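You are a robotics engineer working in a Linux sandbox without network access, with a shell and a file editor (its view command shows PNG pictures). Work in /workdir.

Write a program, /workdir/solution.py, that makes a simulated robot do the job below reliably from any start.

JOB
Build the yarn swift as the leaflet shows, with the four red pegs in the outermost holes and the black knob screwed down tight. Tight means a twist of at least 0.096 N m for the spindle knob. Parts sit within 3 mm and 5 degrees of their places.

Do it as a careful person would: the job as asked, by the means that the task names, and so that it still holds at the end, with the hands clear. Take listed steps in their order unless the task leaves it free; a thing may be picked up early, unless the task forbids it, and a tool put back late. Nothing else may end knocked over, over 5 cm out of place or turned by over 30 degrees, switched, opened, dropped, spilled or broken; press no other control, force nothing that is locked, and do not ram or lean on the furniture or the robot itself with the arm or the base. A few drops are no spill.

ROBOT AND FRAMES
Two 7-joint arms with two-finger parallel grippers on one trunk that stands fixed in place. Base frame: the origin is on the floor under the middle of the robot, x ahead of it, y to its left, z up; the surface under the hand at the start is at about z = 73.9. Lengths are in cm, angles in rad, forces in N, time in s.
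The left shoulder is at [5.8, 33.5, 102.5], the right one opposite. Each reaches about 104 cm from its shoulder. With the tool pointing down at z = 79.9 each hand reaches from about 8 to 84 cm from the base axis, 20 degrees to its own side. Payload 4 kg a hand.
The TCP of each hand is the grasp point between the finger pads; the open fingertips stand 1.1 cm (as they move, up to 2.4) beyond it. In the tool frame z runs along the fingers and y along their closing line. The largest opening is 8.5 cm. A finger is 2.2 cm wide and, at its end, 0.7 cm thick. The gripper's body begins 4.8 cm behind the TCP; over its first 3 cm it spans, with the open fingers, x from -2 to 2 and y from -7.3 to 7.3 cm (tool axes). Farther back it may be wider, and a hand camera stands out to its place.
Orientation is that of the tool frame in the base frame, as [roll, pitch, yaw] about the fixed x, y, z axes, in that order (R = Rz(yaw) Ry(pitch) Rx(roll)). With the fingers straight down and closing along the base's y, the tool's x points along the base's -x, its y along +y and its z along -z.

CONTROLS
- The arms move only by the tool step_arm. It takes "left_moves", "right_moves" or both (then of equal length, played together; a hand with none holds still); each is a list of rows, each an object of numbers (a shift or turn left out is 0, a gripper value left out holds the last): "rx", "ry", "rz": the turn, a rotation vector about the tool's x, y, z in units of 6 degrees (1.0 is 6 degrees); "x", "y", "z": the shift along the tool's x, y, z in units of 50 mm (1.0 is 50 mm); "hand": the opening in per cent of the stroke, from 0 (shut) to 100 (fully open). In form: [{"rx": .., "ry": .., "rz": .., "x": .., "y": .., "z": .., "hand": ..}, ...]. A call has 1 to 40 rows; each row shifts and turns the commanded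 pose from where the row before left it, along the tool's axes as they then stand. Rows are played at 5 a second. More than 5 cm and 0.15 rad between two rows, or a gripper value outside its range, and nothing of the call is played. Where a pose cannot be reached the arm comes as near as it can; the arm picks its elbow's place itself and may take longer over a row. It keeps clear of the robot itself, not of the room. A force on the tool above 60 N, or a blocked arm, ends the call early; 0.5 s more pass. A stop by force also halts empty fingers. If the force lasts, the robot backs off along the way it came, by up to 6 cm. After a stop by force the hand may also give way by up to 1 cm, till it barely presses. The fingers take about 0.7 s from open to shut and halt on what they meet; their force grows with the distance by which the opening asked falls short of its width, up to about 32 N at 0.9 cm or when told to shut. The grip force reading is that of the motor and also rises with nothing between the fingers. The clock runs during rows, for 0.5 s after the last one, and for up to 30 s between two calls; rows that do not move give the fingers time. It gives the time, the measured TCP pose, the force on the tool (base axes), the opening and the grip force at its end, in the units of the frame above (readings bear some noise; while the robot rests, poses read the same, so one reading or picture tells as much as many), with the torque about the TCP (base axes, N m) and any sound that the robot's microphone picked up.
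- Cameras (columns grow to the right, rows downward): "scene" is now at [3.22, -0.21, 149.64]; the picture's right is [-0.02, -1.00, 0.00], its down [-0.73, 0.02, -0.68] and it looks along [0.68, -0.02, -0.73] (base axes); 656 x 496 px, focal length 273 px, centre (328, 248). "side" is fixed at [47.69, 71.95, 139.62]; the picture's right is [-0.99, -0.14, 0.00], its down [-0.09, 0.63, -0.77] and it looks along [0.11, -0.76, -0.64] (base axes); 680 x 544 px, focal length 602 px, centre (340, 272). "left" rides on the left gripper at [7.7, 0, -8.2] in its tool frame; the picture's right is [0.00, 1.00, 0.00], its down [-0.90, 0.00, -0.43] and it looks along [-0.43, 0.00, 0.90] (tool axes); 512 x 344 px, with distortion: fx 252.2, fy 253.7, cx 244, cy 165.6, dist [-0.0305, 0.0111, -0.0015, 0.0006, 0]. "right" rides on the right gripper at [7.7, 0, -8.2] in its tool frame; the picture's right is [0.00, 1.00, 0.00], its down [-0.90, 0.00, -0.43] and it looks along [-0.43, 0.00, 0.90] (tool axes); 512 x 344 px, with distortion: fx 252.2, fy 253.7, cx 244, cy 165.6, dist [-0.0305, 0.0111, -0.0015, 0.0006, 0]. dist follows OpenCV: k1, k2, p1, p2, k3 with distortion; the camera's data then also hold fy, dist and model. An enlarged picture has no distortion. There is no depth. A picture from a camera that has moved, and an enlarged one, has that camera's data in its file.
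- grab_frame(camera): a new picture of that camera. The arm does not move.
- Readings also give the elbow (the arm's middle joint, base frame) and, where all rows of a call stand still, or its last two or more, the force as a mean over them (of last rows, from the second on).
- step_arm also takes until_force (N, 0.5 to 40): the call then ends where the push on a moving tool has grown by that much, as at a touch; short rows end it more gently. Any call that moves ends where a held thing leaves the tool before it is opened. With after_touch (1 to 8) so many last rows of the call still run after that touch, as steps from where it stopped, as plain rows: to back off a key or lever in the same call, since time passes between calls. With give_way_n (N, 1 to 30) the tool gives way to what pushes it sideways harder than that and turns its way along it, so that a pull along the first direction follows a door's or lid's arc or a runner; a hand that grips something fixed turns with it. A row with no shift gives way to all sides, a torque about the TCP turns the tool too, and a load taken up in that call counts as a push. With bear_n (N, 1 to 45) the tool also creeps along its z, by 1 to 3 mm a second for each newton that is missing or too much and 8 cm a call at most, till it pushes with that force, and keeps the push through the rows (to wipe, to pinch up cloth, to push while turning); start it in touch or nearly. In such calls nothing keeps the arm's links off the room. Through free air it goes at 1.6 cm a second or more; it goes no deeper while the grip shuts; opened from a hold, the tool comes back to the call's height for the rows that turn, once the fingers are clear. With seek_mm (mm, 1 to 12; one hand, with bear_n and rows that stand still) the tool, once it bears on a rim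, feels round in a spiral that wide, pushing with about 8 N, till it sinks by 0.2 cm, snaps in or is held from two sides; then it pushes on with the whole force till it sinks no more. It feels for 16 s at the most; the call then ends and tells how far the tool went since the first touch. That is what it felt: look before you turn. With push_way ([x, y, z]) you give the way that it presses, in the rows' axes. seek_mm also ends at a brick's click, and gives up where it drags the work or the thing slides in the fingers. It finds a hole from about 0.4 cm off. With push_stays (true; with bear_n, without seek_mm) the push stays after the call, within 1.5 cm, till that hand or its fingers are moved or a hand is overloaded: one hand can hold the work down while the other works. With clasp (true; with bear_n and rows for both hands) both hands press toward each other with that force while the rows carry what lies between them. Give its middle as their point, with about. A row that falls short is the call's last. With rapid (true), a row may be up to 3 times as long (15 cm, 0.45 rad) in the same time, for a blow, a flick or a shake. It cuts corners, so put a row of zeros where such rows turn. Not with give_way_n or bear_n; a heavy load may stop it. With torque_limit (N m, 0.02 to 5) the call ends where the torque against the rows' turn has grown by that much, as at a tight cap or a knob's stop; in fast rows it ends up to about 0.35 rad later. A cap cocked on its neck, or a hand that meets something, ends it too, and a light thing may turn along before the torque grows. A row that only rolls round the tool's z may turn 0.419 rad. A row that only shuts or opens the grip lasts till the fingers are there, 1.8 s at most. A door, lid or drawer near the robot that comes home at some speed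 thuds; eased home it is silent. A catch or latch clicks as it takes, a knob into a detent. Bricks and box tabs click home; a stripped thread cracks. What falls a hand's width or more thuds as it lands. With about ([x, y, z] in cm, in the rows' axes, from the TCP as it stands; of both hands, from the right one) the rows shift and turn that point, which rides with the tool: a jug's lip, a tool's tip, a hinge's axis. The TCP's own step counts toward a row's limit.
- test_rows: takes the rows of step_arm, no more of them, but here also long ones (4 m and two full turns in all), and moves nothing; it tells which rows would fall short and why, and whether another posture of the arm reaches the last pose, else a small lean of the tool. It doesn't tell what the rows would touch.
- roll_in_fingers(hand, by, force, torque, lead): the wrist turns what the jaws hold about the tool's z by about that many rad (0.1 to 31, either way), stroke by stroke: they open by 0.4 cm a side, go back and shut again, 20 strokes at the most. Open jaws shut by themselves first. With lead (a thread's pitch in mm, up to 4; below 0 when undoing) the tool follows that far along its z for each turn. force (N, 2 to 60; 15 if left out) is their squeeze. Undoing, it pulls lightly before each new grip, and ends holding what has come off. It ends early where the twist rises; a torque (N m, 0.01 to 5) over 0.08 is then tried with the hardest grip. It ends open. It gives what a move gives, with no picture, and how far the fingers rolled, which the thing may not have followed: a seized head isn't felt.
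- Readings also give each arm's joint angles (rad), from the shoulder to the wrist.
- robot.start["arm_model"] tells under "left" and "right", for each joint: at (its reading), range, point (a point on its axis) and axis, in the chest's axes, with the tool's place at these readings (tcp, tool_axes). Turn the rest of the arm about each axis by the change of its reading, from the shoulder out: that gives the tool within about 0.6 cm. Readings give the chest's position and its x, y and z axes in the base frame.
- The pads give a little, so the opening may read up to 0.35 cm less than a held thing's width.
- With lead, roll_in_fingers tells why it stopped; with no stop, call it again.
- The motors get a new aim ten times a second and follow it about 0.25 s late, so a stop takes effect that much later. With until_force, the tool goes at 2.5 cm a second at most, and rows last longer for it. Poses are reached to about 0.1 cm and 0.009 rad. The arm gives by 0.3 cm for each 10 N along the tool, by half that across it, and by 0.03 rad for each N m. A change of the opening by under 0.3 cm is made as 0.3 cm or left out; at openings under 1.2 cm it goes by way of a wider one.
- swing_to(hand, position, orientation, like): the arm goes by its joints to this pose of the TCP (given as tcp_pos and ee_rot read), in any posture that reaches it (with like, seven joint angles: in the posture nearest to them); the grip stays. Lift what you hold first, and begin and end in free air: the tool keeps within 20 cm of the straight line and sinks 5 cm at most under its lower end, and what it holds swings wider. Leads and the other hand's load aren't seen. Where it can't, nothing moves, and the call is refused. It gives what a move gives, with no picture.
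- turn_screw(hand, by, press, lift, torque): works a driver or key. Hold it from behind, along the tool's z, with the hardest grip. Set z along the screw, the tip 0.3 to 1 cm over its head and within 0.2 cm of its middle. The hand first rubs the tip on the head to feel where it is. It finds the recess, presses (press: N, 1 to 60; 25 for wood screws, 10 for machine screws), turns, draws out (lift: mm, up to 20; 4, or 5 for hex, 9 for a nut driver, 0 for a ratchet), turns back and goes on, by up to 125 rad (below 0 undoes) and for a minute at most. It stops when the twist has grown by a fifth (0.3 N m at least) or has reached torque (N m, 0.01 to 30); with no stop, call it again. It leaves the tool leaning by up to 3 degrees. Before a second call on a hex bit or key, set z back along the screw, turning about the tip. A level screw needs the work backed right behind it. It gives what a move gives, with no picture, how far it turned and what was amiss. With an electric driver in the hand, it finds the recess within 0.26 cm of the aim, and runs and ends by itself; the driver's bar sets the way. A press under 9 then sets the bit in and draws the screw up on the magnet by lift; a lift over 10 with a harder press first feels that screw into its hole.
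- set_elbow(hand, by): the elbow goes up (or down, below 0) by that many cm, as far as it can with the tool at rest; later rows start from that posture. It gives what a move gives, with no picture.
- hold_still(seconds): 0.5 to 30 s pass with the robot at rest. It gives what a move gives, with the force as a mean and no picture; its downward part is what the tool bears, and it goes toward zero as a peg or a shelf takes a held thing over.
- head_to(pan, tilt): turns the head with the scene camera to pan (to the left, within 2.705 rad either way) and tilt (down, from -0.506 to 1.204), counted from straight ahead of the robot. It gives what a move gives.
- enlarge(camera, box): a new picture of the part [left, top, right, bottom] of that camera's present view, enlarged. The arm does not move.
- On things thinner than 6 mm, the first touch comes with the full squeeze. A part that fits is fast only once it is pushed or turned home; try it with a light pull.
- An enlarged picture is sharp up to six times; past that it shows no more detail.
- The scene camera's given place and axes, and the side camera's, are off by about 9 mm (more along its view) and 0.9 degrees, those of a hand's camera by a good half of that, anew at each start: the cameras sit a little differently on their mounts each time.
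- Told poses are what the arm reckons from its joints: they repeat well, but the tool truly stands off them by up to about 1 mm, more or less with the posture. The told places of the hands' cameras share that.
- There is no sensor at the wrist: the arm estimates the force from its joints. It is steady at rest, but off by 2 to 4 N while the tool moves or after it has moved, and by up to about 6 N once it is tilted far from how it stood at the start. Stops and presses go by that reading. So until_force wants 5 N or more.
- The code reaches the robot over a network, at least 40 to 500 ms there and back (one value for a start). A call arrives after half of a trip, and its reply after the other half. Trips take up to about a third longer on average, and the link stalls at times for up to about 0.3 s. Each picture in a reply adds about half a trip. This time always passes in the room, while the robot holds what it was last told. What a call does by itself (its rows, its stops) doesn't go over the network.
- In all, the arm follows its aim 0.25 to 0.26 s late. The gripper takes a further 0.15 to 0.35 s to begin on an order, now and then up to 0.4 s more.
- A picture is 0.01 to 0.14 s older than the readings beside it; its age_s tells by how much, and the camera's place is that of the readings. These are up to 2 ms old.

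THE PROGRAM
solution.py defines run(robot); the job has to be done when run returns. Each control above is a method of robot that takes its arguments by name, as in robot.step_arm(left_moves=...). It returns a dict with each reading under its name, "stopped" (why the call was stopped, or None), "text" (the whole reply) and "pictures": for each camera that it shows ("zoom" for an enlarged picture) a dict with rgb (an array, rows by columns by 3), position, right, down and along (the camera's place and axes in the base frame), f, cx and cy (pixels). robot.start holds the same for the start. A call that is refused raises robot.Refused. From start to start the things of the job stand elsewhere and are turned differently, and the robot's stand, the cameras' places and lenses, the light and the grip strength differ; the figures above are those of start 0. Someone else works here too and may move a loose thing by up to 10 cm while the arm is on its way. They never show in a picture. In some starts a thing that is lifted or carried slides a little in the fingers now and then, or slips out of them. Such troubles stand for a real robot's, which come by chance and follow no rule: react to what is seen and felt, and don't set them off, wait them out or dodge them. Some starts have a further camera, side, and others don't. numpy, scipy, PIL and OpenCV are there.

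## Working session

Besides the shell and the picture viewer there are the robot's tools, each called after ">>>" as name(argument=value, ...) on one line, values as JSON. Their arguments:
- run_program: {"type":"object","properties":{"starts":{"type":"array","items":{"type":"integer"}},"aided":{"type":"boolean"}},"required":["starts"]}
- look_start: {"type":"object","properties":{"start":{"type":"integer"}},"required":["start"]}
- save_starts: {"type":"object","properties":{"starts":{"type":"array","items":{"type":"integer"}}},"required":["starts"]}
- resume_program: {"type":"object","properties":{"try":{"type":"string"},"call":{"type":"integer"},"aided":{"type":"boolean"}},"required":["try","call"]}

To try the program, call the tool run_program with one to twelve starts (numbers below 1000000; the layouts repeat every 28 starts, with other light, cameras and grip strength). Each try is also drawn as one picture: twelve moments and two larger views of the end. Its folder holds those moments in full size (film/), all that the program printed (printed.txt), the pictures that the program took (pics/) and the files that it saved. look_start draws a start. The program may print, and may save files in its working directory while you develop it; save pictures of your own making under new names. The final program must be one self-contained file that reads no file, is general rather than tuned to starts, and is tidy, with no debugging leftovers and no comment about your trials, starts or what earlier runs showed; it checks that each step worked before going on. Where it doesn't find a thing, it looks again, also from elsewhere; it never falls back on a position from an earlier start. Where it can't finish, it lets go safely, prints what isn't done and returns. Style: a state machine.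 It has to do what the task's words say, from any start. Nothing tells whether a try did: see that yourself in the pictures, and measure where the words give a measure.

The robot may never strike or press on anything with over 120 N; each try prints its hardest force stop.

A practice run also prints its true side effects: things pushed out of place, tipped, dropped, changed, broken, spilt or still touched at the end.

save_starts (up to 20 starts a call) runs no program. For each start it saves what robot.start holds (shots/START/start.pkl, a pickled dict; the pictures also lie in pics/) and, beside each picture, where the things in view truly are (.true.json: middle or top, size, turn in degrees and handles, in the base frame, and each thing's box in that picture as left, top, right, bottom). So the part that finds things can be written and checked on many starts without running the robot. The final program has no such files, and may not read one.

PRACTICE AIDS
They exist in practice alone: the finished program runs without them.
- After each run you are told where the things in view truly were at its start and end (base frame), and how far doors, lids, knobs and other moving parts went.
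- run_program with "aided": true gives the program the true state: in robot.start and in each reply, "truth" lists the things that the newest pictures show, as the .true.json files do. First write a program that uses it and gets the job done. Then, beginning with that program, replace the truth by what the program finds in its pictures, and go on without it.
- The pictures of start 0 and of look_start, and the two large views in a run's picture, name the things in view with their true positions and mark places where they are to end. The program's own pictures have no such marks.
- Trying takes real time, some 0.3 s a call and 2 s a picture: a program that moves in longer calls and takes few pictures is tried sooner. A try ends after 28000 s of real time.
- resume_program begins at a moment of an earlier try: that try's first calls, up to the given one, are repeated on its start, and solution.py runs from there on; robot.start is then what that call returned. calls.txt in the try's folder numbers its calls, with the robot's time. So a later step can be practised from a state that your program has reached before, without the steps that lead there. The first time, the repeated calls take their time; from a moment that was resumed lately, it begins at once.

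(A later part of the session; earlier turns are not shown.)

```bash
cd /workdir && cat src/k_job.py
```

```text
# ---------------------------------------------------------------- the job

MAT_HEIGHT = 74.5  # a first guess, until the hand cameras have measured it
KNOB_TORQUE = 0.15  # N m
MOST_MISSES, MOST_PUSHES, MOST_SETBACKS = 6, 15, 15


class State(enum.Enum):
    CALIBRATE, SURVEY, CHOOSE, PUSH, FETCH, SET_DOWN, LINE_UP, INSERT, SEAT, VERIFY, TIGHTEN, RECOVER, END = range(13)


class Builder:
    """The state machine: each state is the method of its name, which returns the next state."""

    def __init__(self, robot):
        self.robot, self.head = robot, Camera(robot, "scene")
        self.arms = [Arm(robot, "left"), Arm(robot, "right")]
        self.scene, self.calibrated = Scene(None), False
        self.arm, self.name = self.arms[0], "foot"  # the hand at work and its part
        self.spot = None  # that part's goal on the mat, if it is not to go on its seat yet
        self.watcher, self.misses, self.pushes = None, 0, 0

    def run(self):
        state, setbacks = State.CALIBRATE, 0
        while state is not State.END and setbacks <= MOST_SETBACKS:
            try:
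                state = getattr(self, state.name.lower())()
            except (Setback, self.robot.Refused) as trouble:
                print(f"{state.name.lower()}: {trouble}")
                state, setbacks = State.RECOVER, setbacks + 1
        self.stand_down()
        undone = [f"seating the {name}" for name in self.scene.waiting()]
        undone += [] if self.scene.tight else ["tightening the knob"]
        print("Not done: " + ", ".join(undone) if undone else "The yarn swift is built.")

    # ------------------------------------------------------------ states

    def calibrate(self):
        """Measures the cameras' errors, the kit's scale and the mat's height on the two arms of the kit."""
        self.rest()
        self.robot.head_to(pan=0.0, tilt=0.85)
        self.head.error = np.eye(4)
        whole = self.head.look()
        self.scene = Scene(Tray(whole, MAT_HEIGHT))
        rough = [bar.at(pose(whole.on_plane(whole.project(bar.place), MAT_HEIGHT), turn(UP * bar.heading)))
                 for bar in self.bars_from_afar(whole)]
        bars = [self.calibrate_arm(arm, bar) for arm, bar in zip(self.arms, rough)]
        scale, height = np.mean([(bar.scale, bar.place[2]) for bar in bars], axis=0)
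        self.scene.scale = scale
        self.rest()
        whole = self.head.look()
        calibrate_head(whole, self.bars_from_afar(whole), bars)
        self.scene, self.calibrated = Scene(Tray(whole, height), scale, bars), True
        return State.SURVEY

    def survey(self):
        """With the hands clear, looks whether all is as it was left, and searches for what is missing."""
        scene, tray = self.scene, self.scene.tray
        self.rest()
        whole = self.head.look()
        self.confirm("foot")
        self.look_for(["foot"], self.head, whole)
        if "foot" in scene.loose:
            if "pale" in scene.seated:
                self.find_cross(whole)
            for name in SEATS:
                self.confirm(name)
        self.look_for(scene.missing(), self.head, whole)
        across = tray.half[1] * level(tray.heading + np.pi / 2)
        for arm, side in itertools.product(self.arms, (0.15, 0.75)):
            if scene.missing() and self.aim(arm, tray.centre + arm.sign * side * across, 0, -25 * DEG, 38):
                self.look_for(scene.missing(), arm.camera, arm.camera.look())
        if scene.missing():
            raise Setback("not found: " + ", ".join(scene.missing()))
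        scene.stands = scene.stands or [new_part("stand", part.pose, scene.scale) for part in scene.loose.values()
                                        if part.kind == "peg" and part.upright]
        return State.CHOOSE

    def choose(self):
        """Settles the next step, in the leaflet's order."""
        scene, foot, self.spot = self.scene, self.scene.loose["foot"], None
        if not scene.seated:
            spot = best_spot(self.arms, scene.tray, foot, scene.things("foot"))
            if length(spot - foot.place) > 1:
                self.name, self.spot = "foot", foot.at(pose(spot))
                return State.FETCH
        if "knob" in scene.seated and not scene.tight:
            self.name = "knob"
            return State.TIGHTEN
        if not scene.waiting():
            return State.END
        self.name = scene.waiting()[0]
        if self.name == "pale":
            scene.cross_heading = best_cross(self.arms, scene.tray, foot.place, scene.scale, scene.things())[1]
        if kind_of(self.name) == "peg":
            self.pair_peg_and_hole()
        if self.route().way():
            return State.FETCH
        self.spot = self.route().stopover()
        return State.FETCH if self.spot else State.PUSH

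    def push(self):
        """Makes room round a part that no hand can take: turns the cross, or slides the part away."""
        self.pushes += 1
        if self.pushes > MOST_PUSHES:
            return State.END
        push, self.arm, stances = self.route().push(self.pushes)
        self.arm.grip(0)
        self.travel(self.arm, stances[0].shifted(UP * 4))
        self.reach_for(stances[0])
        self.scene = push.scenes[-1]
        self.arm.move(*stances, stances[-2], step=0.35, touch=12)
        self.travel(self.arm, self.arm.stance.shifted(UP * 7))
        return State.SURVEY

    def fetch(self):
        """Goes over the part, looks until it is seen to keep still, and takes it."""
        for _ in range(6):
            before = self.scene.loose[self.name]
            self.arm, grasp = self.best_grasp()
            self.arm.grip(opening_for(before))
            self.travel(self.arm, grasp.shifted(UP * 7))
            part = self.sight()
            heading = min(part.headings(), key=lambda heading: abs(nearest(heading - grasp.heading, 0)))
            if length(part.middle - before.middle) < 0.3 and abs(nearest(heading - grasp.heading, 0)) < 0.2:
                break
        else:
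            raise Setback(f"the {self.name} does not keep still")
        arm = self.arm
        self.reach_for(self.planner(part).grasp(arm, heading, grasp.lean, self.goal()) or grasp)
        arm.grip(0)
        closing = arm.tool[:3, 1]
        arm.held = part.moved(closing * ((arm.stance.place - part.middle) @ closing))
        self.scene.forget(self.name)
        arm.check_load()
        self.misses = 0
        return State.SET_DOWN if self.spot else State.LINE_UP

    def set_down(self):
        """Carries the load to its spot on the mat and lets go."""
        stance = self.best_placing()
        self.travel(self.arm, stance)
        self.arm.move(stance, step=0.5, touch=8)
        self.let_go()
        self.travel(self.arm, self.arm.stance.shifted(UP * 7))
        self.sight()
        return State.SURVEY

    def line_up(self):
        """Carries the load to its seat and, seen from above and from the side, holds it just over the mouth."""
        arm, stance = self.arm, self.best_placing()
        clear_of_hole = (1.3 * UP + (1.5 + 6 * abs(stance.lean)) * level(stance.heading)) * (arm.load.kind == "peg")
        self.travel(arm, stance.shifted(UP * (SEATS[self.name].depth + 1.2) + clear_of_hole))
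        self.watcher = watcher = self.post_watcher()
        watcher.agree_on(self.measure(watcher.base))
        for gap in (1.2, 0.35):
            goal = self.goal()
            stance = Planner.placing(arm, arm.load, goal.moved(watcher.mouth - goal.place), stance.heading)
            arm.move(stance.at_least(arm.stance.place[2]), stance.shifted(UP * gap), step=0.7)
            watcher.follow()
        other_aim = 0.06 * level(self.misses * np.pi / 2) * (self.misses > 1)
        for _ in range(10):
            if arm.trim(watcher.aside + other_aim):
                watcher.follow()
        return State.INSERT

    def insert(self):
        """Lowers the load a millimetre at a time until it is seen to go in; from a rim it backs off."""
        watcher = self.watcher
        lowered, step = watcher.entered, 0.1
        while step > 0 or lowered > -0.3:
            self.arm.nudge(-UP * step)
            watcher.follow()
            lowered += step
            if watcher.entered > 0.3:
                return State.SEAT
            if watcher.pressed > 0.06 or lowered - watcher.entered > watcher.raised + 0.3:
                step = -0.2
        self.misses += 1
        if self.misses >= MOST_MISSES:
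            raise Setback(f"the {self.name} does not go in")
        return State.LINE_UP

    def seat(self):
        """Sets the load home and lets go; a peg is watched all the way, since its bar has to end level."""
        arm, watcher, depth = self.arm, self.watcher, SEATS[self.name].depth * self.scene.scale
        if arm.load.kind == "peg":
            for _ in range(30):
                to_go, binds = depth - watcher.entered - watcher.pressed, watcher.pressed > 0.05
                if to_go < (0.2 if binds else 0.05):
                    break
                step = -0.2 if binds else 0.2 if to_go > 0.3 else 0.1
                arm.nudge(watcher.aside * (binds or length(watcher.aside) > 0.06) / 2 - UP * step)
                watcher.follow()
        else:
            home = arm.stance.shifted(UP * (watcher.entered - depth))
            for _ in range(3):
                if arm.stance.place[2] - home.place[2] > 0.12:
                    arm.move(home, step=0.5, touch=8)
            if arm.stance.place[2] - home.place[2] > 1.3:
                raise Setback(f"the {self.name} sticks on the spindle")
        self.let_go()
        return State.VERIFY

    def verify(self):
        """Rises off the part and looks whether it sits where it should."""
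        self.travel(self.arm, self.arm.stance.shifted(UP * 8))
        if not self.post_watcher().height_of(self.goal()) < 0.25:
            raise Setback(f"the {self.name} is not seated")
        self.scene.forget(self.name)
        self.scene.seated.append(self.name)
        return State.SURVEY

    def tighten(self):
        """Screws the knob down until the twist rises, and looks whether it went down."""
        scene = self.scene
        self.arm = arm = min(self.arms, key=lambda arm: arm.span(self.goal().place))

        def grasp():
            return self.planner(self.goal()).grasp(arm, arm.inward(self.goal().place), 0, self.goal())

        self.rest(but=arm)
        arm.grip(opening_for(self.goal()))
        self.travel(arm, grasp().shifted(UP * 5))
        scene.loose["foot"] = sure(settle(scene.loose["foot"], [arm.camera.look()], 0.4, scene.things("foot"), 0.1))
        self.reach_for(grasp())
        for _ in range(5):
            stopped = arm.read(self.robot.roll_in_fingers(hand=arm.side, by=31, force=15, torque=KNOB_TORQUE,
                                                          lead=10 * THREAD_PITCH))["stopped"]
            if stopped:
                break
        self.travel(arm, grasp().shifted(UP * 8))
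        height = self.post_watcher().height_of(self.goal())
        if not height < 0.25:
            scene.forget("knob")
        if not (height < -THREAD_LENGTH / 2 and "twist" in (stopped or "")):
            raise Setback("the knob is not tight")
        scene.tight = True
        return State.SURVEY

    def recover(self):
        """After a setback: sets a load down, or notes its loss, and begins anew from what is seen."""
        arm = self.arm
        arm.wait(1.5)
        self.rest(but=arm)
        if arm.load and arm.holds():
            self.spot = next(filter(self.placings, self.scene.spots(self.name, arm.held.place)), None)
            return State.SET_DOWN if self.spot else State.END
        if arm.load:
            over_seat = not self.spot and length((arm.held.place - self.goal().place)[:2]) < 1.5
            self.let_go()
            if over_seat:
                return State.VERIFY
            self.scene.forget(self.name)
        return State.SURVEY if self.calibrated else State.CALIBRATE

    def stand_down(self):
        """Sets down whatever is still held and takes the hands clear."""
        arm = self.arm
        try:
            if arm.load and arm.holds():
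                drop = (arm.held.shape[:, 2] - self.scene.obstacles().ground(arm.held.shape)).min()
                arm.move(arm.stance.shifted(-UP * max(drop, 0)), step=0.5, touch=8)
            if arm.load:
                self.let_go()
            self.rest()
        except (Setback, self.robot.Refused) as trouble:
            print(f"The hands may not be clear: {trouble}")

    # ------------------------------------------------------------ choosing

    def goal(self):
        """The part at work, posed where it is to go."""
        return self.spot or self.scene.goal(self.name)

    def planner(self, part):
        return Planner(self.scene.obstacles(self.name), part)

    def route(self):
        return Route(self.arms, self.scene, self.name, self.spot)

    def placings(self, goal):
        return self.planner(goal).placings(self.arm, self.arm.load, goal, self.arm.stance.heading)

    def best_grasp(self):
        way = self.route().way()
        if not way:
            raise Setback(f"no hand can take the {self.name} where it is to go")
        self.rest(but=way[0])
        return way

    def best_placing(self):
        for _, stance in self.placings(self.goal())[:8]:
            if self.arm.can_pass(stance.shifted(UP * 6), stance):
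                return stance
        raise Setback(f"the hand cannot set the {self.name} down")

    def pair_peg_and_hole(self):
        """Takes the farther hole of an arm first, so that no peg is reached over, and the easiest peg for it."""
        scene, loose, waiting = self.scene, self.scene.loose, self.scene.waiting()
        arm = min(self.arms, key=lambda arm: arm.span(loose[self.name].place))
        holes = [name for name in waiting if SEATS[name].base == SEATS[self.name].base]
        self.name = max(holes, key=lambda name: arm.span(scene.on_seat(name).place))
        peg = min(waiting, key=lambda name: Route(self.arms, scene, name, self.goal()).cost())
        loose[self.name], loose[peg] = loose[peg], loose[self.name]

    # ------------------------------------------------------------ moving

    def travel(self, arm, goal):
        """Goes up, across and down, no higher than things on the way require; stays clear above the goal."""
        hand = np.vstack([gripper_skin(arm.opening)] + ([arm.load.shape] if arm.load else []))
        margin, obstacles = 1.2 if isinstance(arm.load, Turned) else 2.2, self.scene.obstacles()

        def clear_height(stance):
            rise = obstacles.rise(carried(stance.tool, hand), margin)
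            return stance.place[2] + rise if rise else 0

        height = max(map(clear_height, [arm.stance, *arm.stance.way_to(goal, 1.5, 0.07)]))
        if arm.load and height > arm.stance.place[2]:
            arm.move(arm.stance.at_least(min(height, arm.stance.place[2] + 2)), step=0.15)
        for stance in (arm.stance.at_least(height), goal.at_least(height), goal.at_least(clear_height(goal))):
            if length(np.subtract(stance.tool, arm.tool)).max() > 0.1:
                arm.move(stance, step=2.5 if arm.load else 4.0)

    def reach_for(self, grasp):
        arm = self.arm
        arm.move(grasp.at_least(arm.stance.place[2] - 1), grasp, step=0.5, touch=12)
        if length(arm.stance.place - grasp.place) > 0.5:
            raise Setback(f"the hand met something above the {self.name}")

    def let_go(self):
        self.scene.loose[self.name], self.arm.load = self.arm.held, None
        self.arm.grip(opening_for(self.scene.loose[self.name]) - 0.4)

    def rest(self, but=None):
        mat = self.scene.tray.centre[2] if self.scene.tray else MAT_HEIGHT
        for arm in self.arms:
            if arm is not but and length(arm.stance.place - arm.rest.place) > 3:
                arm.move(arm.stance.at_least(mat + 19))
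                arm.move(arm.rest, step=4.0)

    def aim(self, arm, point, swing, lean, distance):
        """Points the hand's camera at a point from well above all parts; False if the arm cannot."""
        heading, height = arm.inward(point) + swing, self.scene.tray.centre[2] + (19 if self.calibrated else 13)
        place = point - tool_axes(heading, lean) @ carried(arm.mount, UP * distance)
        stance = arm.standing(place, heading, lean).at_least(height)
        self.rest(but=arm)
        if not (arm.reaches(stance, 0) and arm.can_pass(stance)):
            return False
        arm.move(stance, step=4.0)
        return True

    def post_watcher(self):
        """Sends the free hand to where it sees the seat from the side, across the line of the other's sight."""
        arm, seat, scene = self.arm, SEATS[self.name], self.scene
        free, mouth = self.arms[arm is self.arms[0]], seat.mouth(scene.part(seat.base))
        stances = lookouts(free, mouth, arm.stance.heading, scene.tray, scene.things(self.name))
        stance = next(filter(free.can_pass, stances[:12]), None)
        if not stance:
            raise Setback(f"the {free.side} hand finds no place to watch from")
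        free.grip(WIDE_OPEN)
        self.travel(free, stance)
        return Watcher(free.camera, arm, scene, self.name)

    # ------------------------------------------------------------ looking

    def bars_from_afar(self, whole):
        """The two bars as they fit the uncalibrated head's pictures, from left to right."""
        bars = []
        for kind in ("pale", "dark"):
            for middle, heading in patches(kind, whole, self.scene.tray, [], 3):
                bar = Bar(kind, pose(middle - UP * PATCHES[kind][2], turn(UP * heading)), self.scene.scale)
                view = self.head.look(bar.shape)
                bar = fit_whole_bar(bar, view, (0.7, 0.7, 2.5), view.frame[:3, :3])
                if bar.quality > SURE:
                    bars.append(bar)
                    break
            else:
                raise Setback(f"the {kind} arm is not in sight")
        return sorted(bars, key=lambda bar: -bar.place[1])

    def calibrate_arm(self, arm, rough):
        """Looks at a bar from several sides, which gives the camera's error and the bar's place and scale."""
        arm.camera.error = np.eye(4)
        self.aim(arm, rough.middle, nearest(rough.heading + np.pi / 2 - arm.inward(rough.middle), 0, np.pi),
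                 -20 * DEG, 38)
        view = arm.camera.look()
        first = sure(fit_whole_bar(rough, view, (0.8, 1.5, 1.3), rough.pose[:3, :3]))
        seen = [Edges(first, view, ()).match(0.06)]
        bar = first = first.at(pose(first.place, turn(UP * first.heading)))
        end = min(Bar.holes[[1, 4]], key=lambda hole: abs(arm.span(bar.world(hole)) - 45))
        for point, swing, lean in ((end, 0, -35), (end, -100, 0), (end, 0, 12), (end, 100, 0), (end * 0, 0, -15)):
            if self.aim(arm, bar.world(point), swing * DEG, lean * DEG, 23):
                view = arm.camera.look(around(bar.world(point), 5))
                sighting = fit(bar, [view], (0.8, 0.8, 1), np.array([0.7, 0.7, 1.5]) * DEG, about=bar.world(point))
                if sighting.quality > SURE:
                    seen.append(Edges(sighting, view, ()).match(0.06))
                    bar = calibrate_hand(arm.camera, seen, first)
        if len(seen) < 5 or bar.quality < 0.7:
            raise Setback(f"the {arm.side} camera's views of the {bar.kind} arm do not agree")
        return bar

    def confirm(self, name):
        """Looks with the head at a loose part or a seated peg, and forgets it if it is plainly not there."""
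        scene = self.scene
        if name in scene.loose or name in scene.seated and kind_of(name) == "peg":
            part, others = scene.part(name), scene.things(name)
            view = self.head.look(part.shape)
            seen = settle(part, [view], 0.5, others, 0.5 if name in scene.seated else 0.2)
            if seen.quality < SURE and view.shows(part.shape, others).mean() > 0.4:
                scene.forget(name)
            elif seen.quality > SURE and name in scene.loose and length(seen.middle - part.middle) > 0.6:
                scene.loose[name] = scene.tray.surfaced(seen, view.eye)

    def find_cross(self, whole):
        """Looks with the head how the arms have turned on the spindle."""
        scene = self.scene
        view = self.head.look(scene.part("pale").world(ring(BAR_LENGTH / 2, BAR_HEIGHT)))
        hints = [nearest(heading, scene.cross_heading, np.pi) for _, heading in patches("pale", whole, scene.tray, [], 2)]
        for scene.cross_heading in (scene.cross_heading, *hints):
            pale = scene.part("pale")
            seen = fit(pale, [view], [0.25] * 3, np.array([0.5, 1, 3]) * DEG, pale.pose[:3, :3],
                       hidden_by=scene.things("pale"))
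            if seen.quality > SURE:
                break
        scene.cross_heading = nearest(sure(seen).heading, scene.cross_heading)

    def look_for(self, names, camera, whole):
        scene = self.scene
        for name in names:
            if name in scene.missing():
                part = search(camera, whole, kind_of(name), scene.tray, scene.scale, scene.things(), scene.doubted)
                scene.loose.update({name: part} if part else {})

    def sight(self):
        """Measures the part at work from where the hand stands, and follows it if it was moved."""
        scene, camera = self.scene, self.arm.camera
        part = scene.loose.pop(self.name)
        views = [camera.look(), camera.look(part.close_up)]
        seen = settle(part, views, 0.6, scene.things(), 0.5)
        if seen.quality < SURE:
            seen = search(camera, views[0], part.kind, scene.tray, scene.scale, scene.things())
        if not seen:
            scene.doubted.append(part.middle)
            raise Setback(f"the {self.name} is not where it was")
        scene.loose[self.name] = scene.tray.surfaced(seen, views[0].eye)
        return scene.loose[self.name]

    def measure(self, base):
        """Measures the load and, in the same pictures, the base that it is to go on; returns the base."""
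        arm, held, seat = self.arm, self.arm.held, SEATS[self.name]
        others = self.scene.things(seat.base)
        views = [arm.camera.look(points) for points in (None, held.world(held.focus), around(seat.mouth(base), 2))]
        tipped = 1 if held.kind in ("collar", "knob") else 4
        for play in (1, 3):
            seen = fit(held, views, (0.25 * play, 0.1, 0.3 * play), np.array([0.5, tipped * play, 0.7]) * DEG,
                       arm.tool[:3, :3], arm.stance.place, others)
            if seen.quality > SURE:
                break
        arm.held = sure(seen)
        tilt = np.array([0.3, 0.3, 1]) * DEG * isinstance(base, Bar)
        return sure(fit(base, views, (0.4, 0.4, 0.15), tilt, about=seat.mouth(base), hidden_by=[seen, *others]))


def run(robot):
    Builder(robot).run()
```

```bash
cd /workdir && cat src/f_arm.py src/g_plan.py src/h_scene.py
```

```text
# ---------------------------------------------------------------- the arms

class Stance(NamedTuple):
    """A pose of the tool with its fingers closing along a level line."""
    place: np.ndarray
    heading: float
    lean: float

    @property
    def tool(self):
        return pose(self.place, tool_axes(self.heading, self.lean))

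    def shifted(self, by):
        return self._replace(place=self.place + by)

    def at_least(self, height):
        return self.shifted(UP * max(0, height - self.place[2]))

    def way_to(self, goal, step, swing):
        turned = np.hypot(goal.heading - self.heading, goal.lean - self.lean)
        count = int(max(length(goal.place - self.place) / step, turned / swing)) + 1
        return [Stance(*(a + (b - a) * k / count for a, b in zip(self, goal))) for k in range(1, count + 1)]


def row(shift=np.zeros(3), spin=np.zeros(3)):
    return dict(zip(("x", "y", "z", "rx", "ry", "rz"), np.r_[shift / 5, spin / (6 * DEG)].tolist()))


class Arm:
    """One arm with its camera; `load` is the part that it holds, posed in the tool's frame."""
    REACH, HAND_LENGTH, ROLL = 71.0, 31.0, 130 * DEG
    FINEST_SHIFT = 0.075  # poses are reached only to about a millimetre

    def __init__(self, robot, side):
        self.robot, self.side, self.sign = robot, side, 1 if side == "left" else -1
        self.shoulder = np.array([6.0, 33.3 * self.sign, 102.5])
        self.rest = Stance(np.array([30.0, 55.0 * self.sign, 105.0]), np.pi + self.sign * 20 * DEG, 0.0)
        self.camera, self.mount, self.load = Camera(robot, side), None, None
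        self.read(robot.start)

    def read(self, reply):
        place, angles, self.opening, joints = (np.array(reply[f"{self.side}_{name}"], float)
                                               for name in ("tcp_pos", "ee_rot", "width", "joint angles"))
        tool = pose(place, Rotation.from_euler("xyz", angles).as_matrix())
        heading = nearest(bearing(tool[:3, 1]) - np.pi / 2, self.inward(place) - self.sign * joints[6])
        self.stance = Stance(place, heading, np.arcsin(tool[:3, 2] @ level(heading)))
        self.mount = seen_from(tool, self.camera.told) if self.mount is None else self.mount
        self.camera.told = tool @ self.mount
        self.camera.hidden_by = [Fingers(tool, self.opening)]
        return reply

    @property
    def tool(self):
        """The tool's pose by the last reading or, more finely, by the last picture of the hand's camera."""
        return self.camera.told @ np.linalg.inv(self.mount)

    @property
    def held(self):
        return self.load.at(self.tool @ self.load.pose)

    @held.setter
    def held(self, part):
        self.load = part.at(seen_from(self.tool, part.pose))

    def span(self, point):
        return length((point - self.shoulder)[..., :2])

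    def inward(self, point):
        """The heading at which the wrist's roll is in the middle of its range."""
        return bearing(point - self.shoulder) + np.pi

    def standing(self, place, heading, lean):
        return Stance(place, nearest(heading, self.inward(place)), lean)

    def stretch(self, stance):
        return length(stance.place - self.HAND_LENGTH * stance.tool[:3, 2] - self.shoulder)

    def reaches(self, stance, rise=8.0):
        return (abs(stance.heading - self.inward(stance.place)) < self.ROLL
                and self.stretch(stance) > 28 and self.stretch(stance.shifted(UP * rise)) < self.REACH)

    def rows(self, stances, step, swing):
        rows, tool = [], self.tool
        for start, end in zip((self.stance, *stances), stances):
            for stance in start.way_to(end, step, swing):
                change, tool = seen_from(tool, stance.tool), stance.tool
                rows.append(row(change[:3, 3], turn_vector(change[:3, :3])))
        return rows

    def can_pass(self, *stances):
        reply = self.robot.test_rows(**{f"{self.side}_moves": self.rows(stances, 12, 0.5)[:40]})
        return "every row is in reach" in reply["text"]

    def step(self, rows, **options):
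        return self.read(self.robot.step_arm(**{f"{self.side}_moves": rows}, **options))["stopped"]

    def play(self, rows, touch=None):
        """Plays the rows and comes to rest; with `touch` (N), returns True where it stopped at a contact."""
        rows = rows + [row()] * 3
        for first in range(0, len(rows), 40):
            stopped = self.step(rows[first:first + 40], **({"until_force": touch} if touch else {}))
            self.check_load()
            if stopped and touch:
                return True
            if stopped:
                raise Setback(f"the {self.side} arm was stopped: {stopped}")
        return False

    def move(self, *stances, step=3.0, touch=None):
        touched = self.play(self.rows(stances, step, 0.13), touch)
        if not touched and length(self.stance.place - stances[-1].place) > 1.2:
            raise Setback(f"the {self.side} arm fell short")

    def nudge(self, shift=np.zeros(3), spin=np.zeros(3)):
        """A small step that leaves the rest of the commanded pose just as it is."""
        self.play([row(shift @ self.tool[:3, :3], spin @ self.tool[:3, :3])])

    def trim(self, aside):
        """Moves the load's lower end sideways, a peg's the last bit by a slight tilt; False if it is there."""
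        if length(aside) > self.FINEST_SHIFT:
            self.nudge(aside)
        elif length(aside) > 0.03 and self.load.kind == "peg":
            self.nudge(spin=np.cross(aside, UP) / (self.tool[2, 3] - self.held.place[2]))
        else:
            return False
        return True

    def grip(self, opening):
        if abs(self.opening - opening) > 0.3:
            self.step([{"hand": 100 * opening / WIDE_OPEN}])

    def holds(self):
        return abs(self.opening - GRIPS[self.load.kind][1] * self.load.scale) < 0.5

    def check_load(self):
        if self.load and not self.holds():
            raise Setback(f"the {self.load.kind} is not in the hand")

    def wait(self, seconds):
        self.read(self.robot.hold_still(seconds=seconds))


# ---------------------------------------------------------------- planning

LEANS = np.array([0, -8, -15, -22, -28, -34]) * DEG
WIDE_LEANS = np.arange(-60, 41, 5) * DEG  # for a part that has fallen over


def may_lean(lean):
    return WIDE_LEANS[0] - 3 * DEG < lean < WIDE_LEANS[-1] + 3 * DEG


def opening_for(part):
    return GRIPS[part.kind][1] * part.scale + 1.5


def tipping(axis, heading):
    """The angle by which an axis leans from the upright toward the heading."""
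    return np.arctan2(axis @ level(heading), axis[2])


class Planner:
    """Chooses how an arm takes a part and how it sets it down, among obstacles."""

    def __init__(self, obstacles, part):
        self.obstacles, self.part = obstacles, part
        self.hand = gripper_skin(opening_for(part))

    def strain(self, arm, stance, coming_from):
        """The cost of a stance; infinite where it is out of reach or the open hand has no room."""
        if not (may_lean(stance.lean) and arm.reaches(stance)):
            return np.inf
        room = self.obstacles.room(carried(stance.tool, self.hand))
        easy_lean = -15 * DEG if self.part.kind == "peg" else 0
        return np.inf if room < 0.05 else (
            ((stance.lean - easy_lean) / (20 * DEG)) ** 2 + 3 * max(0, 1.2 - room) ** 2
            + ((stance.heading - arm.inward(stance.place)) / (90 * DEG)) ** 2
            + 0.5 * min(abs(stance.heading - coming_from), 0.5))

    def grasp(self, arm, heading, lean, goal):
        """The stance that takes the part with the fingertips clear of the ground here and at the goal."""
        part, axes = self.part, tool_axes(heading, lean)
        height, width, bite = np.array(GRIPS[part.kind]) * part.scale
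        aside = BAR_GRIP * np.sign(part.pose[:3, 0] @ level(heading)) if isinstance(part, Bar) else 0
        point = carried(part.pose, (aside, 0, height))
        pads = point + np.outer((-0.5, 0.5), axes[:, 1]) * opening_for(part)
        depth = point[2] - max(part.shape[:, 2].min(), *self.obstacles.tray.floor(pads)) - 0.2
        last_lean = lean + tipping(part.axis, heading) * goal.upright
        if depth < 0.1 + 0.45 * abs(np.sin(2 * lean)) or not may_lean(last_lean):
            return None
        bite = min(bite, (depth - PAD * abs(np.sin(lean))) / np.cos(lean))
        if goal.upright:
            bite = min(bite, (height - 0.2 - PAD * abs(np.sin(last_lean))) / np.cos(last_lean))
        return arm.standing(point + axes[:, 2] * (bite - fingertip(width)), heading, lean)

    @staticmethod
    def placing(arm, load, goal, heading):
        """The stance near this heading in which the load comes to stand as the goal does."""
        lean = nearest(np.arctan2(-load.axis[0], -load.axis[2]) - tipping(goal.axis, heading), 0)
        if isinstance(load, Bar):
            held = load.at(pose(axes=tool_axes(heading, lean)) @ load.pose)
            heading += nearest(goal.heading - held.heading, 0, np.pi)
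        return arm.standing(goal.place - tool_axes(heading, lean) @ load.place, heading, lean)

    def placings(self, arm, load, goal, coming_from):
        """The possible placings with their costs, the best first."""
        stances = (self.placing(arm, load, goal, heading) for heading in goal.headings())
        costs = ((self.strain(arm, stance, coming_from), stance) for stance in stances)
        return cheapest(entry for entry in costs if entry[0] < np.inf)

    def transfers(self, arms, goal):
        """The possible ways to bring the part to the goal, as (cost, arm, grasp, placing), the best first."""
        found = []
        for arm, lean in itertools.product(arms, LEANS if self.part.axis[2] > 0.9 else WIDE_LEANS):
            grasps = filter(None, (self.grasp(arm, heading, lean, goal) for heading in self.part.headings()))
            costs = [(self.strain(arm, grasp, arm.stance.heading), grasp) for grasp in grasps]
            for cost, grasp in cheapest(costs)[:2]:
                if cost < np.inf:
                    load = self.part.at(seen_from(grasp.tool, self.part.pose))
                    cost += 0.5 * (length(arm.stance.place - grasp.place) > 20)
                    found += [(cost + more, arm, grasp, placing)
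                              for more, placing in self.placings(arm, load, goal, grasp.heading)[:1]]
        return cheapest(found)


def lookouts(arm, point, across, tray, things):
    """Stances from which the arm's camera sees a point from low down, best at right angles to `across`."""
    lean, slope = 25 * DEG, 0.32
    obstacles, hand, sights = Obstacles(tray, things), gripper_skin(WIDE_OPEN), point + ring(1.5, 1.0, 12)
    found = []
    for heading, distance in itertools.product(np.arange(36) * 10 * DEG, range(36, 72, 7)):
        eye = point + distance * (slope * UP - level(heading))
        stance = arm.standing(eye - tool_axes(heading, lean) @ arm.mount[:3, 3], heading, lean)
        on_own_side = arm.sign * (eye - point)[1] > 8
        if on_own_side and arm.reaches(stance, 0) and obstacles.room(carried(stance.tool, hand)) > 3.5:
            hidden = np.any([thing.hides(eye, sights) for thing in things], axis=0).mean()
            found.append((4 * np.cos(heading - across) ** 2 + distance / 20 + 10 * hidden, stance))
    return [stance for _, stance in cheapest(found)]


def free_spots(obstacles, radius, cell):
    """Places on the mat with this much room round them."""
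    spots = obstacles.tray.grid(-radius, cell).reshape(-1, 3)
    return spots[obstacles.beside(spots).min(1) > radius]


def best_cross(arms, tray, spot, scale, things):
    """The cost and heading of the best way for the pale arm to lie on a spindle at this spot."""
    loose = [thing for thing in things if thing.kind not in ("foot", "collar", "pale")]
    beside_pale = Obstacles(tray, loose).beside
    beside_dark = Obstacles(tray, [thing for thing in loose if thing.kind != "dark"]).beside
    pegs = np.array([thing.place for thing in things if thing.kind == "peg"])
    pegger = min(arms, key=lambda arm: arm.span(pegs).sum())
    costs = {}
    for heading in np.arange(0, np.pi, 5 * DEG):
        ways = level(heading), level(heading + np.pi / 2)
        ends = np.array([[spot - way * scale * BAR_LENGTH / 2, spot + way * scale * BAR_LENGTH / 2] for way in ways])
        gaps = np.array([beside(line(*pair, 1.0)).min() for beside, pair in zip((beside_pale, beside_dark), ends)])
        holes = spot + (ends.reshape(4, 3) - spot) * 2 * HOLE_PLACES[-1] / BAR_LENGTH
        costs[heading] = (25 * np.sum(np.maximum(0, 5.5 - gaps) ** 2) + 1000 * (gaps.min() < 2.2)
                          + np.sum(np.maximum(0, pegger.span(holes) - 72) ** 2)
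                          + np.sum(np.maximum(0, -tray.margin(holes)) ** 2))
    return min(zip(costs.values(), costs))


def best_spot(arms, tray, foot, things):
    """Where the foot should stand, so that every part can be brought there and the knob screwed from above."""
    def cost(spot):
        if min(arm.span(spot) for arm in arms) > 67:
            return np.inf
        spans = [min(max(arm.span(spot), arm.span(thing.place)) for arm in arms)
                 for thing in things if thing.kind in ("collar", "knob", "dark")]
        moving = length((spot - foot.place)[:2])
        return (best_cross(arms, tray, spot, foot.scale, things)[0] + np.sum(np.maximum(0, np.array(spans) - 72) ** 2)
                + (moving > 0) * (250 + 5 * moving))

    return min([foot.place, *free_spots(Obstacles(tray, things), FOOT_RADIUS * foot.scale + 1.2, 1.5)], key=cost)


# ---------------------------------------------------------------- the swift

class Seat(NamedTuple):
    """Where a part goes: on which part, where in that part's frame, and how far in from the first touch."""
    base: str
    place: tuple
    depth: float

    def mouth(self, base):
        return base.world(self.place + UP * self.depth)


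def on_spindle(height, recess=0.0):
    return Seat("foot", (0, 0, height), SPINDLE_TOP - recess - height)


def in_hole(bar, side):
    return Seat(bar, (side * HOLE_PLACES[-1], 0, BAR_HEIGHT - TENON), TENON)


SEATS = {  # in the leaflet's order
    "collar": on_spindle(FOOT_HEIGHT),
    "pale": on_spindle(FOOT_HEIGHT + COLLAR_HEIGHT),
    "dark": on_spindle(FOOT_HEIGHT + COLLAR_HEIGHT, BAR_HEIGHT / 2),
    "knob": on_spindle(SPINDLE_TOP - 0.5),
    "peg 1": in_hole("dark", -1), "peg 2": in_hole("dark", 1),
    "peg 3": in_hole("pale", -1), "peg 4": in_hole("pale", 1),
}
THREAD_PITCH, THREAD_LENGTH = 0.125, 0.78


def kind_of(name):
    return name.split()[0]


class Scene:
    """What is known of the kit: where the loose parts were last seen, and what is put together."""

    def __init__(self, tray, scale=1.0, bars=()):
        self.tray, self.scale = tray, scale
        self.loose = {bar.kind: Bar(bar.kind, bar.pose, scale) for bar in bars}
        self.seated, self.tight, self.cross_heading = [], False, 0.0
        self.dark_tip = 0.0  # a single peg may weigh its end of the dark arm down
        self.stands = []  # the block that the pegs come in
        self.doubted = []  # places at which a close look found nothing

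    def missing(self):
        return [name for name in ("foot", *self.waiting()) if name not in self.loose]

    def waiting(self):
        return [name for name in SEATS if name not in self.seated]

    def forget(self, name):
        self.loose.pop(name, None)
        self.seated = [other for other in self.seated if other != name]

    def part(self, name):
        return self.on_seat(name) if name in self.seated else self.loose[name]

    def on_seat(self, name):
        seat, axes = SEATS[name], turn(UP * self.cross_heading)
        base = self.part(seat.base)
        place = base.world(seat.place - UP * THREAD_LENGTH * (name == "knob" and self.tight))
        if name == "dark":
            axes = axes @ turn(UP * np.pi / 2) @ turn([0, self.dark_tip, 0])
        return new_part(kind_of(name), pose(place, base.pose[:3, :3] if isinstance(base, Bar) else axes), self.scale)

    def goal(self, name):
        """A part as it is to be held on its seat: level, even if that is tipped."""
        part = self.on_seat(name)
        return part.at(pose(part.place, turn(UP * bearing(part.pose[:3, 0]))))

    def after(self, turned=0.0, **moved):
        """The scene as it will be once the cross is turned or loose parts are moved."""
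        twin = copy.copy(self)
        twin.cross_heading, twin.loose = self.cross_heading + turned, {**self.loose, **moved}
        return twin

    def things(self, *but):
        names = [*self.loose, *(self.seated if "foot" in self.loose else ())]
        return [self.part(name) for name in names if name not in but] + self.stands

    def obstacles(self, *but):
        return Obstacles(self.tray, self.things(*but))

    def spots(self, name, near):
        """The part as it might rest on free places of the mat, the nearest places first."""
        part, obstacles = new_part(kind_of(name), pose(), self.scale), self.obstacles(name)
        headings = {"peg": (0, 45, 90, 135), "pale": (90, 82, 98), "dark": (90, 82, 98)}.get(part.kind, (0,))
        ways = [way for heading in headings for way in attitudes(part.kind, self.tray.heading + heading * DEG)]
        ways = list({axes.tobytes(): (axes, height) for axes, height in ways}.values())
        places = free_spots(obstacles, *((2.5, 1.5) if isinstance(part, Bar) else (4.5, 3.0)))
        for place, (axes, height) in itertools.product(sorted(places, key=lambda place: length(place - near)), ways):
            spot = part.at(pose(place + (UP * height - axes[:, 2] * part.height / 2) * self.scale, axes))
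            if obstacles.beside(spot.shape).min() > 1 and self.tray.margin(spot.shape).min() > 0.5:
                yield spot
```

```bash
cd /workdir && cat src/i_route.py src/j_watch.py src/a_geom.py
```

```text
# ---------------------------------------------------------------- getting a part to its seat

class Push(NamedTuple):
    """A stroke of the shut fingertips against a part, with the scene as it is at each point of their path."""
    name: str
    path: list
    scenes: list

    def stroke(self, arms):
        """The best arm and stances for it, or None."""
        hand, found = gripper_skin(0), []
        obstacles = [self.scenes[0].obstacles()] + [scene.obstacles(self.name) for scene in self.scenes[1:]]
        for arm, quarter, lean in itertools.product(arms, range(4), WIDE_LEANS[::3]):
            inward = arm.inward(self.path[0])
            heading = nearest(bearing(self.path[-1] - self.path[0]) + quarter * np.pi / 2, inward)
            to_tcp = UP * PAD * abs(np.sin(lean)) - tool_axes(heading, lean)[:, 2] * fingertip(0)
            stances = [Stance(point + to_tcp, heading, lean) for point in self.path]
            if all(map(arm.reaches, stances)):
                room = min(things.room(carried(stance.tool, hand)) for things, stance in zip(obstacles, stances))
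                found += [(2 * lean ** 2 + 0.1 * abs(heading - inward) - min(room, 1), arm, stances)] * bool(room > 0)
        return next(((arm, stances) for _, arm, stances in cheapest(found)[:3]
                     if arm.can_pass(stances[0], stances[-1])), None)


def cross_turns(scene):
    """Pushes against the pale arm that turn the cross without its meeting anything."""
    hub = scene.part("pale").place
    in_the_way = Obstacles(scene.tray, [part for name, part in scene.loose.items() if name != "foot"])
    cross = np.vstack([scene.part(name).shape for name in ("pale", "dark") if name in scene.seated]) - hub
    for sense, side, size in itertools.product((-1, 1), (0, np.pi), range(15, 121, 15)):
        angles = sense * np.arange(-10, size + 1, 5) * DEG
        if all(in_the_way.room(hub + cross @ turn(-UP * angle)) > 0.7 for angle in angles[3:]):
            beside_arm = scene.cross_heading + side + angles - sense * 17 * DEG
            yield Push("pale", [hub + 0.4 * UP + 10 * level(heading) for heading in beside_arm],
                       [scene.after(angle * (angle * sense > 0)) for angle in angles])


def shoves(scene, name):
    """Pushes that slide a small part away from whatever it lies against."""
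    part, others = scene.loose[name], scene.obstacles(name, *scene.seated)
    for heading, aside in itertools.product(bearing(part.axis) + np.arange(12) * 30 * DEG, (0, -0.9, 0.9)):
        way, stretches = level(heading), np.arange(-1.0, 6)
        behind = part.middle + way * (((part.shape - part.middle) @ way).min() - 1.2) + np.cross(UP, way) * aside
        path = behind + np.outer(stretches, way)
        path[:, 2] = max(part.shape[:, 2].min(), scene.tray.floor(path[:, None] + ring(1.5, 0, 8)).max()) + 0.25
        parts = [part.moved(way * max(stretch, 0)) for stretch in stretches]
        gaps = [(moved.shape[:, 2] - others.ground(moved.shape)).min() for moved in parts]
        if min(gaps) > min(gaps[0], 0) - 0.1 and gaps[-1] > -0.2:
            yield Push(name, list(path), [scene.after(**{name: moved}) for moved in parts])


class Route:
    """The ways in which a loose part can get to a goal: at once, by a stopover on the mat, or after a push."""

    def __init__(self, arms, scene, name, goal=None):
        self.arms, self.scene, self.name = arms, scene, name
        self.part, self.goal, self.obstacles = scene.loose[name], goal or scene.goal(name), scene.obstacles(name)

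    def transfers(self, part, goal):
        return Planner(self.obstacles, part).transfers(self.arms, goal)

    def cost(self):
        return min((way[0] for way in self.transfers(self.part, self.goal)), default=100 + self.crowding())

    def crowding(self):
        return np.sum(np.maximum(0, 8 - self.obstacles.beside(self.part.middle[None])) ** 2)

    def way(self, part=None, goal=None):
        """The best arm and grasp for one carry, or None."""
        for _, arm, grasp, placing in self.transfers(part or self.part, goal or self.goal)[:8]:
            if arm.can_pass(grasp.shifted(UP * 7), grasp, placing.shifted(UP * 6), placing):
                return arm, grasp
        return None

    def stopover(self, tries=400):
        """A place and attitude on the mat by way of which two carries do it, or None."""
        spots = (spot for spot in self.scene.spots(self.name, (self.part.place + self.goal.place) / 2)
                 if -0.3 < spot.axis[2] < self.part.axis[2] + 1.3)
        return next((spot for spot in itertools.islice(spots, tries if self.way(goal=self.part) else 0)
                     if self.transfers(spot, self.goal) and self.way(goal=spot) and self.way(part=spot)), None)

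    def push(self, attempt):
        """A push that opens a way, or failing that a different one each attempt, with its arm and stances."""
        pushes = [*(cross_turns(self.scene) if "pale" in self.scene.seated else ()),
                  *(shoves(self.scene, self.name) if isinstance(self.part, Turned) else ())]
        routes = [Route(self.arms, push.scenes[-1], self.name) for push in pushes]
        ranked = cheapest((route.crowding() + 0.3 * len(push.path) + 30 * (push.name == self.name), push, route)
                          for push, route in zip(pushes, routes))
        possible = []
        for _, push, route in ranked:
            stroke = push.stroke(self.arms)
            if stroke and (route.way() or route.stopover(100)):
                return push, *stroke
            possible += [(push, *stroke)] if stroke else []
        if not possible:
            raise Setback(f"there is no way to bring the {self.name} to its seat")
        possible = [entry for entry in possible if entry[0].name == self.name] or possible
        return possible[attempt % len(possible)]


# ---------------------------------------------------------------- watching a part go in

class Watcher:
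    """The free hand's camera, standing to one side, where it sees how high the arm's load is over its seat."""

    def __init__(self, camera, arm, scene, name):
        self.camera, self.arm, self.seat, self.bias = camera, arm, SEATS[name], np.zeros(3)
        self.base, self.others = scene.part(self.seat.base), scene.things(name, self.seat.base)
        self.on_base = seen_from(self.base.pose, scene.on_seat(name).pose)
        views = [self.look(self.base.shape), self.look(around(self.mouth, 4))]
        tilt = np.array([1, 2, 1.5]) * DEG * isinstance(self.base, Bar)
        self.base = sure(fit(self.base, views, [0.4] * 3, tilt, self.base.pose[:3, :3],
                             hidden_by=[arm.held if arm.load else scene.part(name)]))
        raised = self.base.pose[2, 0] * self.seat.place[0]
        self.raised = raised if raised > 0.12 else 0.0  # a peg at its other end may tip a bar up
        self.level = self.mouth[2] - self.raised

    @property
    def mouth(self):
        return self.seat.mouth(self.base)

    @property
    def aside(self):
        """The level way from the load to the mouth."""
        return (self.mouth - self.arm.held.place) * (1, 1, 0)

    @property
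    def entered(self):
        return self.mouth[2] - self.arm.held.place[2]

    @property
    def pressed(self):
        """How far the mouth lies under its height on a level base."""
        return self.level + self.bias[2] - self.mouth[2]

    def look(self, points):
        view = self.camera.look(points - self.bias)
        view.told = pose(self.bias) @ view.told
        view.hidden_by = view.hidden_by + self.arm.camera.hidden_by + self.others
        return view

    def agree_on(self, base):
        """From now on sees the seat just where another camera has measured it."""
        shift = self.seat.mouth(base) - self.mouth
        self.base, self.bias = self.base.moved(shift), self.bias + shift

    def follow(self):
        """Measures the load anew, and a base that may tip; what it cannot see well stays as it was reckoned."""
        arm, base = self.arm, self.base
        own_eye, view, held = arm.camera.look().eye, self.look(around(self.mouth + 2 * UP, 3.5)), arm.held
        if isinstance(base, Bar):
            seen = fit(base, [view], [0.03] * 3, np.array([0.3, 0.7, 0.2]) * DEG, base.pose[:3, :3],
                       hidden_by=[held], tries=1)
            self.base = seen if seen.quality > SURE else base
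        own_sight = tool_axes(arm.stance.heading, -tipping(own_eye - held.middle, arm.stance.heading))
        free = self.entered < 0.5
        seen = fit(held, [view], (0.12, 0.02, 0.3 if free else 0.01), np.array([0.3, 3, 0.3]) * DEG, own_sight,
                   hidden_by=[self.base], tries=int(free))
        arm.held = seen if seen.quality > SURE else held

    def height_of(self, part):
        """How far over its seat a part that was let go is seen to stand; infinite if it is not there."""
        goal = part.at(self.base.pose @ self.on_base)
        tilt = np.array([1, 1, 1.5]) * DEG * isinstance(part, Bar) + np.array([1, 1, 0]) * DEG * (part.kind == "peg")
        seen = fit(goal, [self.look(goal.close_up)], (0.08, 0.08, 0.5), tilt, about=goal.place,
                   hidden_by=[self.base.moved(-0.35 * UP)])
        miss = seen.place - goal.place
        return miss[2] if seen.quality > SURE and length(miss[:2]) < 0.4 else np.inf
"""Builds the yarn swift: collar, pale arm, dark arm, knob, then the four pegs.

The head camera finds the parts; the hand cameras, calibrated on the arms of
the kit, measure them closely by fitting their outlines to the pictures.  Each
pick and each placement is planned for reach and clearance and then checked.
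Lengths are in cm and angles in rad; a pose is a 4 x 4 matrix in the base frame.
"""
import copy
import enum
import itertools
from typing import NamedTuple

import cv2
import numpy as np
from scipy.spatial import ConvexHull
from scipy.spatial.transform import Rotation

DEG = np.pi / 180
UP = np.array([0.0, 0.0, 1.0])


class Setback(Exception):
    """A step did not work; the robot looks round anew and takes it up again."""


# ---------------------------------------------------------------- geometry

def turn(vector):
    return cv2.Rodrigues(np.asarray(vector, float))[0]


def turn_vector(axes):
    return Rotation.from_matrix(axes).as_rotvec()


def pose(place=(0, 0, 0), axes=np.eye(3)):
    matrix = np.eye(4)
    matrix[:3, :3], matrix[:3, 3] = axes, place
    return matrix


def carried(matrix, points):
    return np.asarray(points) @ matrix[:3, :3].T + matrix[:3, 3]


def seen_from(frame, placed):
    return np.linalg.inv(frame) @ placed


def level(angle):
    return np.array([np.cos(angle), np.sin(angle), 0.0])


def bearing(vector):
    return np.arctan2(vector[1], vector[0])


def nearest(angle, to, period=2 * np.pi):
    return to + (angle - to + period / 2) % period - period / 2


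def length(vectors):
    return np.linalg.norm(vectors, axis=-1)


def line(start, end, spacing):
    return np.linspace(start, end, int(length(np.subtract(end, start)) / spacing) + 2)


def around(point, reach):
    return point + reach * np.vstack([np.eye(3), -np.eye(3)])


def ring(radius, height, count=48):
    angles = np.arange(count) * 2 * np.pi / count
    return np.c_[radius * np.cos(angles), radius * np.sin(angles), np.full(count, height)]


def cheapest(entries):
    """Entries that begin with their cost, in its order."""
    return sorted(entries, key=lambda entry: entry[0])


def tool_axes(heading, lean):
    """Fingers down, the camera looking toward `heading`; `lean` swings the fingertips that way."""
    return turn(UP * heading) @ turn([0, np.pi - lean, 0])


class Solid:
    """A convex body, given by its corners."""

    def __init__(self, corners):
        self.corners = np.asarray(corners, float)
        self.planes = np.unique(ConvexHull(self.corners).equations.round(6), axis=0)

    def blocks(self, eye, points, margin=0.0, beyond=1.0):
        """Which lines of sight from the eye to the points pass through the body."""
        outside = self.planes[:, :3] @ eye + self.planes[:, 3] - margin
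        rate = (points - eye) @ self.planes[:, :3].T
        crossing = -outside / np.where(abs(rate) < 1e-9, 1e-9, rate)
        enters = np.where(rate < -1e-9, crossing, 0).max(1)
        leaves = np.where(rate < -1e-9, beyond, crossing).min(1)
        return enters < leaves


def solve(errors, spread, start=None, rounds=3):
    """Robust least squares: `errors` come in units of their noise, `spread` is each unknown's prior."""
    spread = np.asarray(spread, float)
    unknowns = np.zeros(len(spread)) if start is None else np.array(start, float)
    free = np.flatnonzero(spread)
    for _ in range(rounds):
        error, weight = errors(unknowns)
        steps = np.eye(len(spread))[free] * 1e-4
        slopes = np.array([errors(unknowns + step)[0] - error for step in steps]) / 1e-4
        weighted = slopes * weight / (1 + error ** 2)
        prior = spread[free] ** -2
        unknowns[free] -= np.linalg.solve(weighted @ slopes.T + np.diag(prior),
                                          weighted @ error + prior * unknowns[free])
    return unknowns
```

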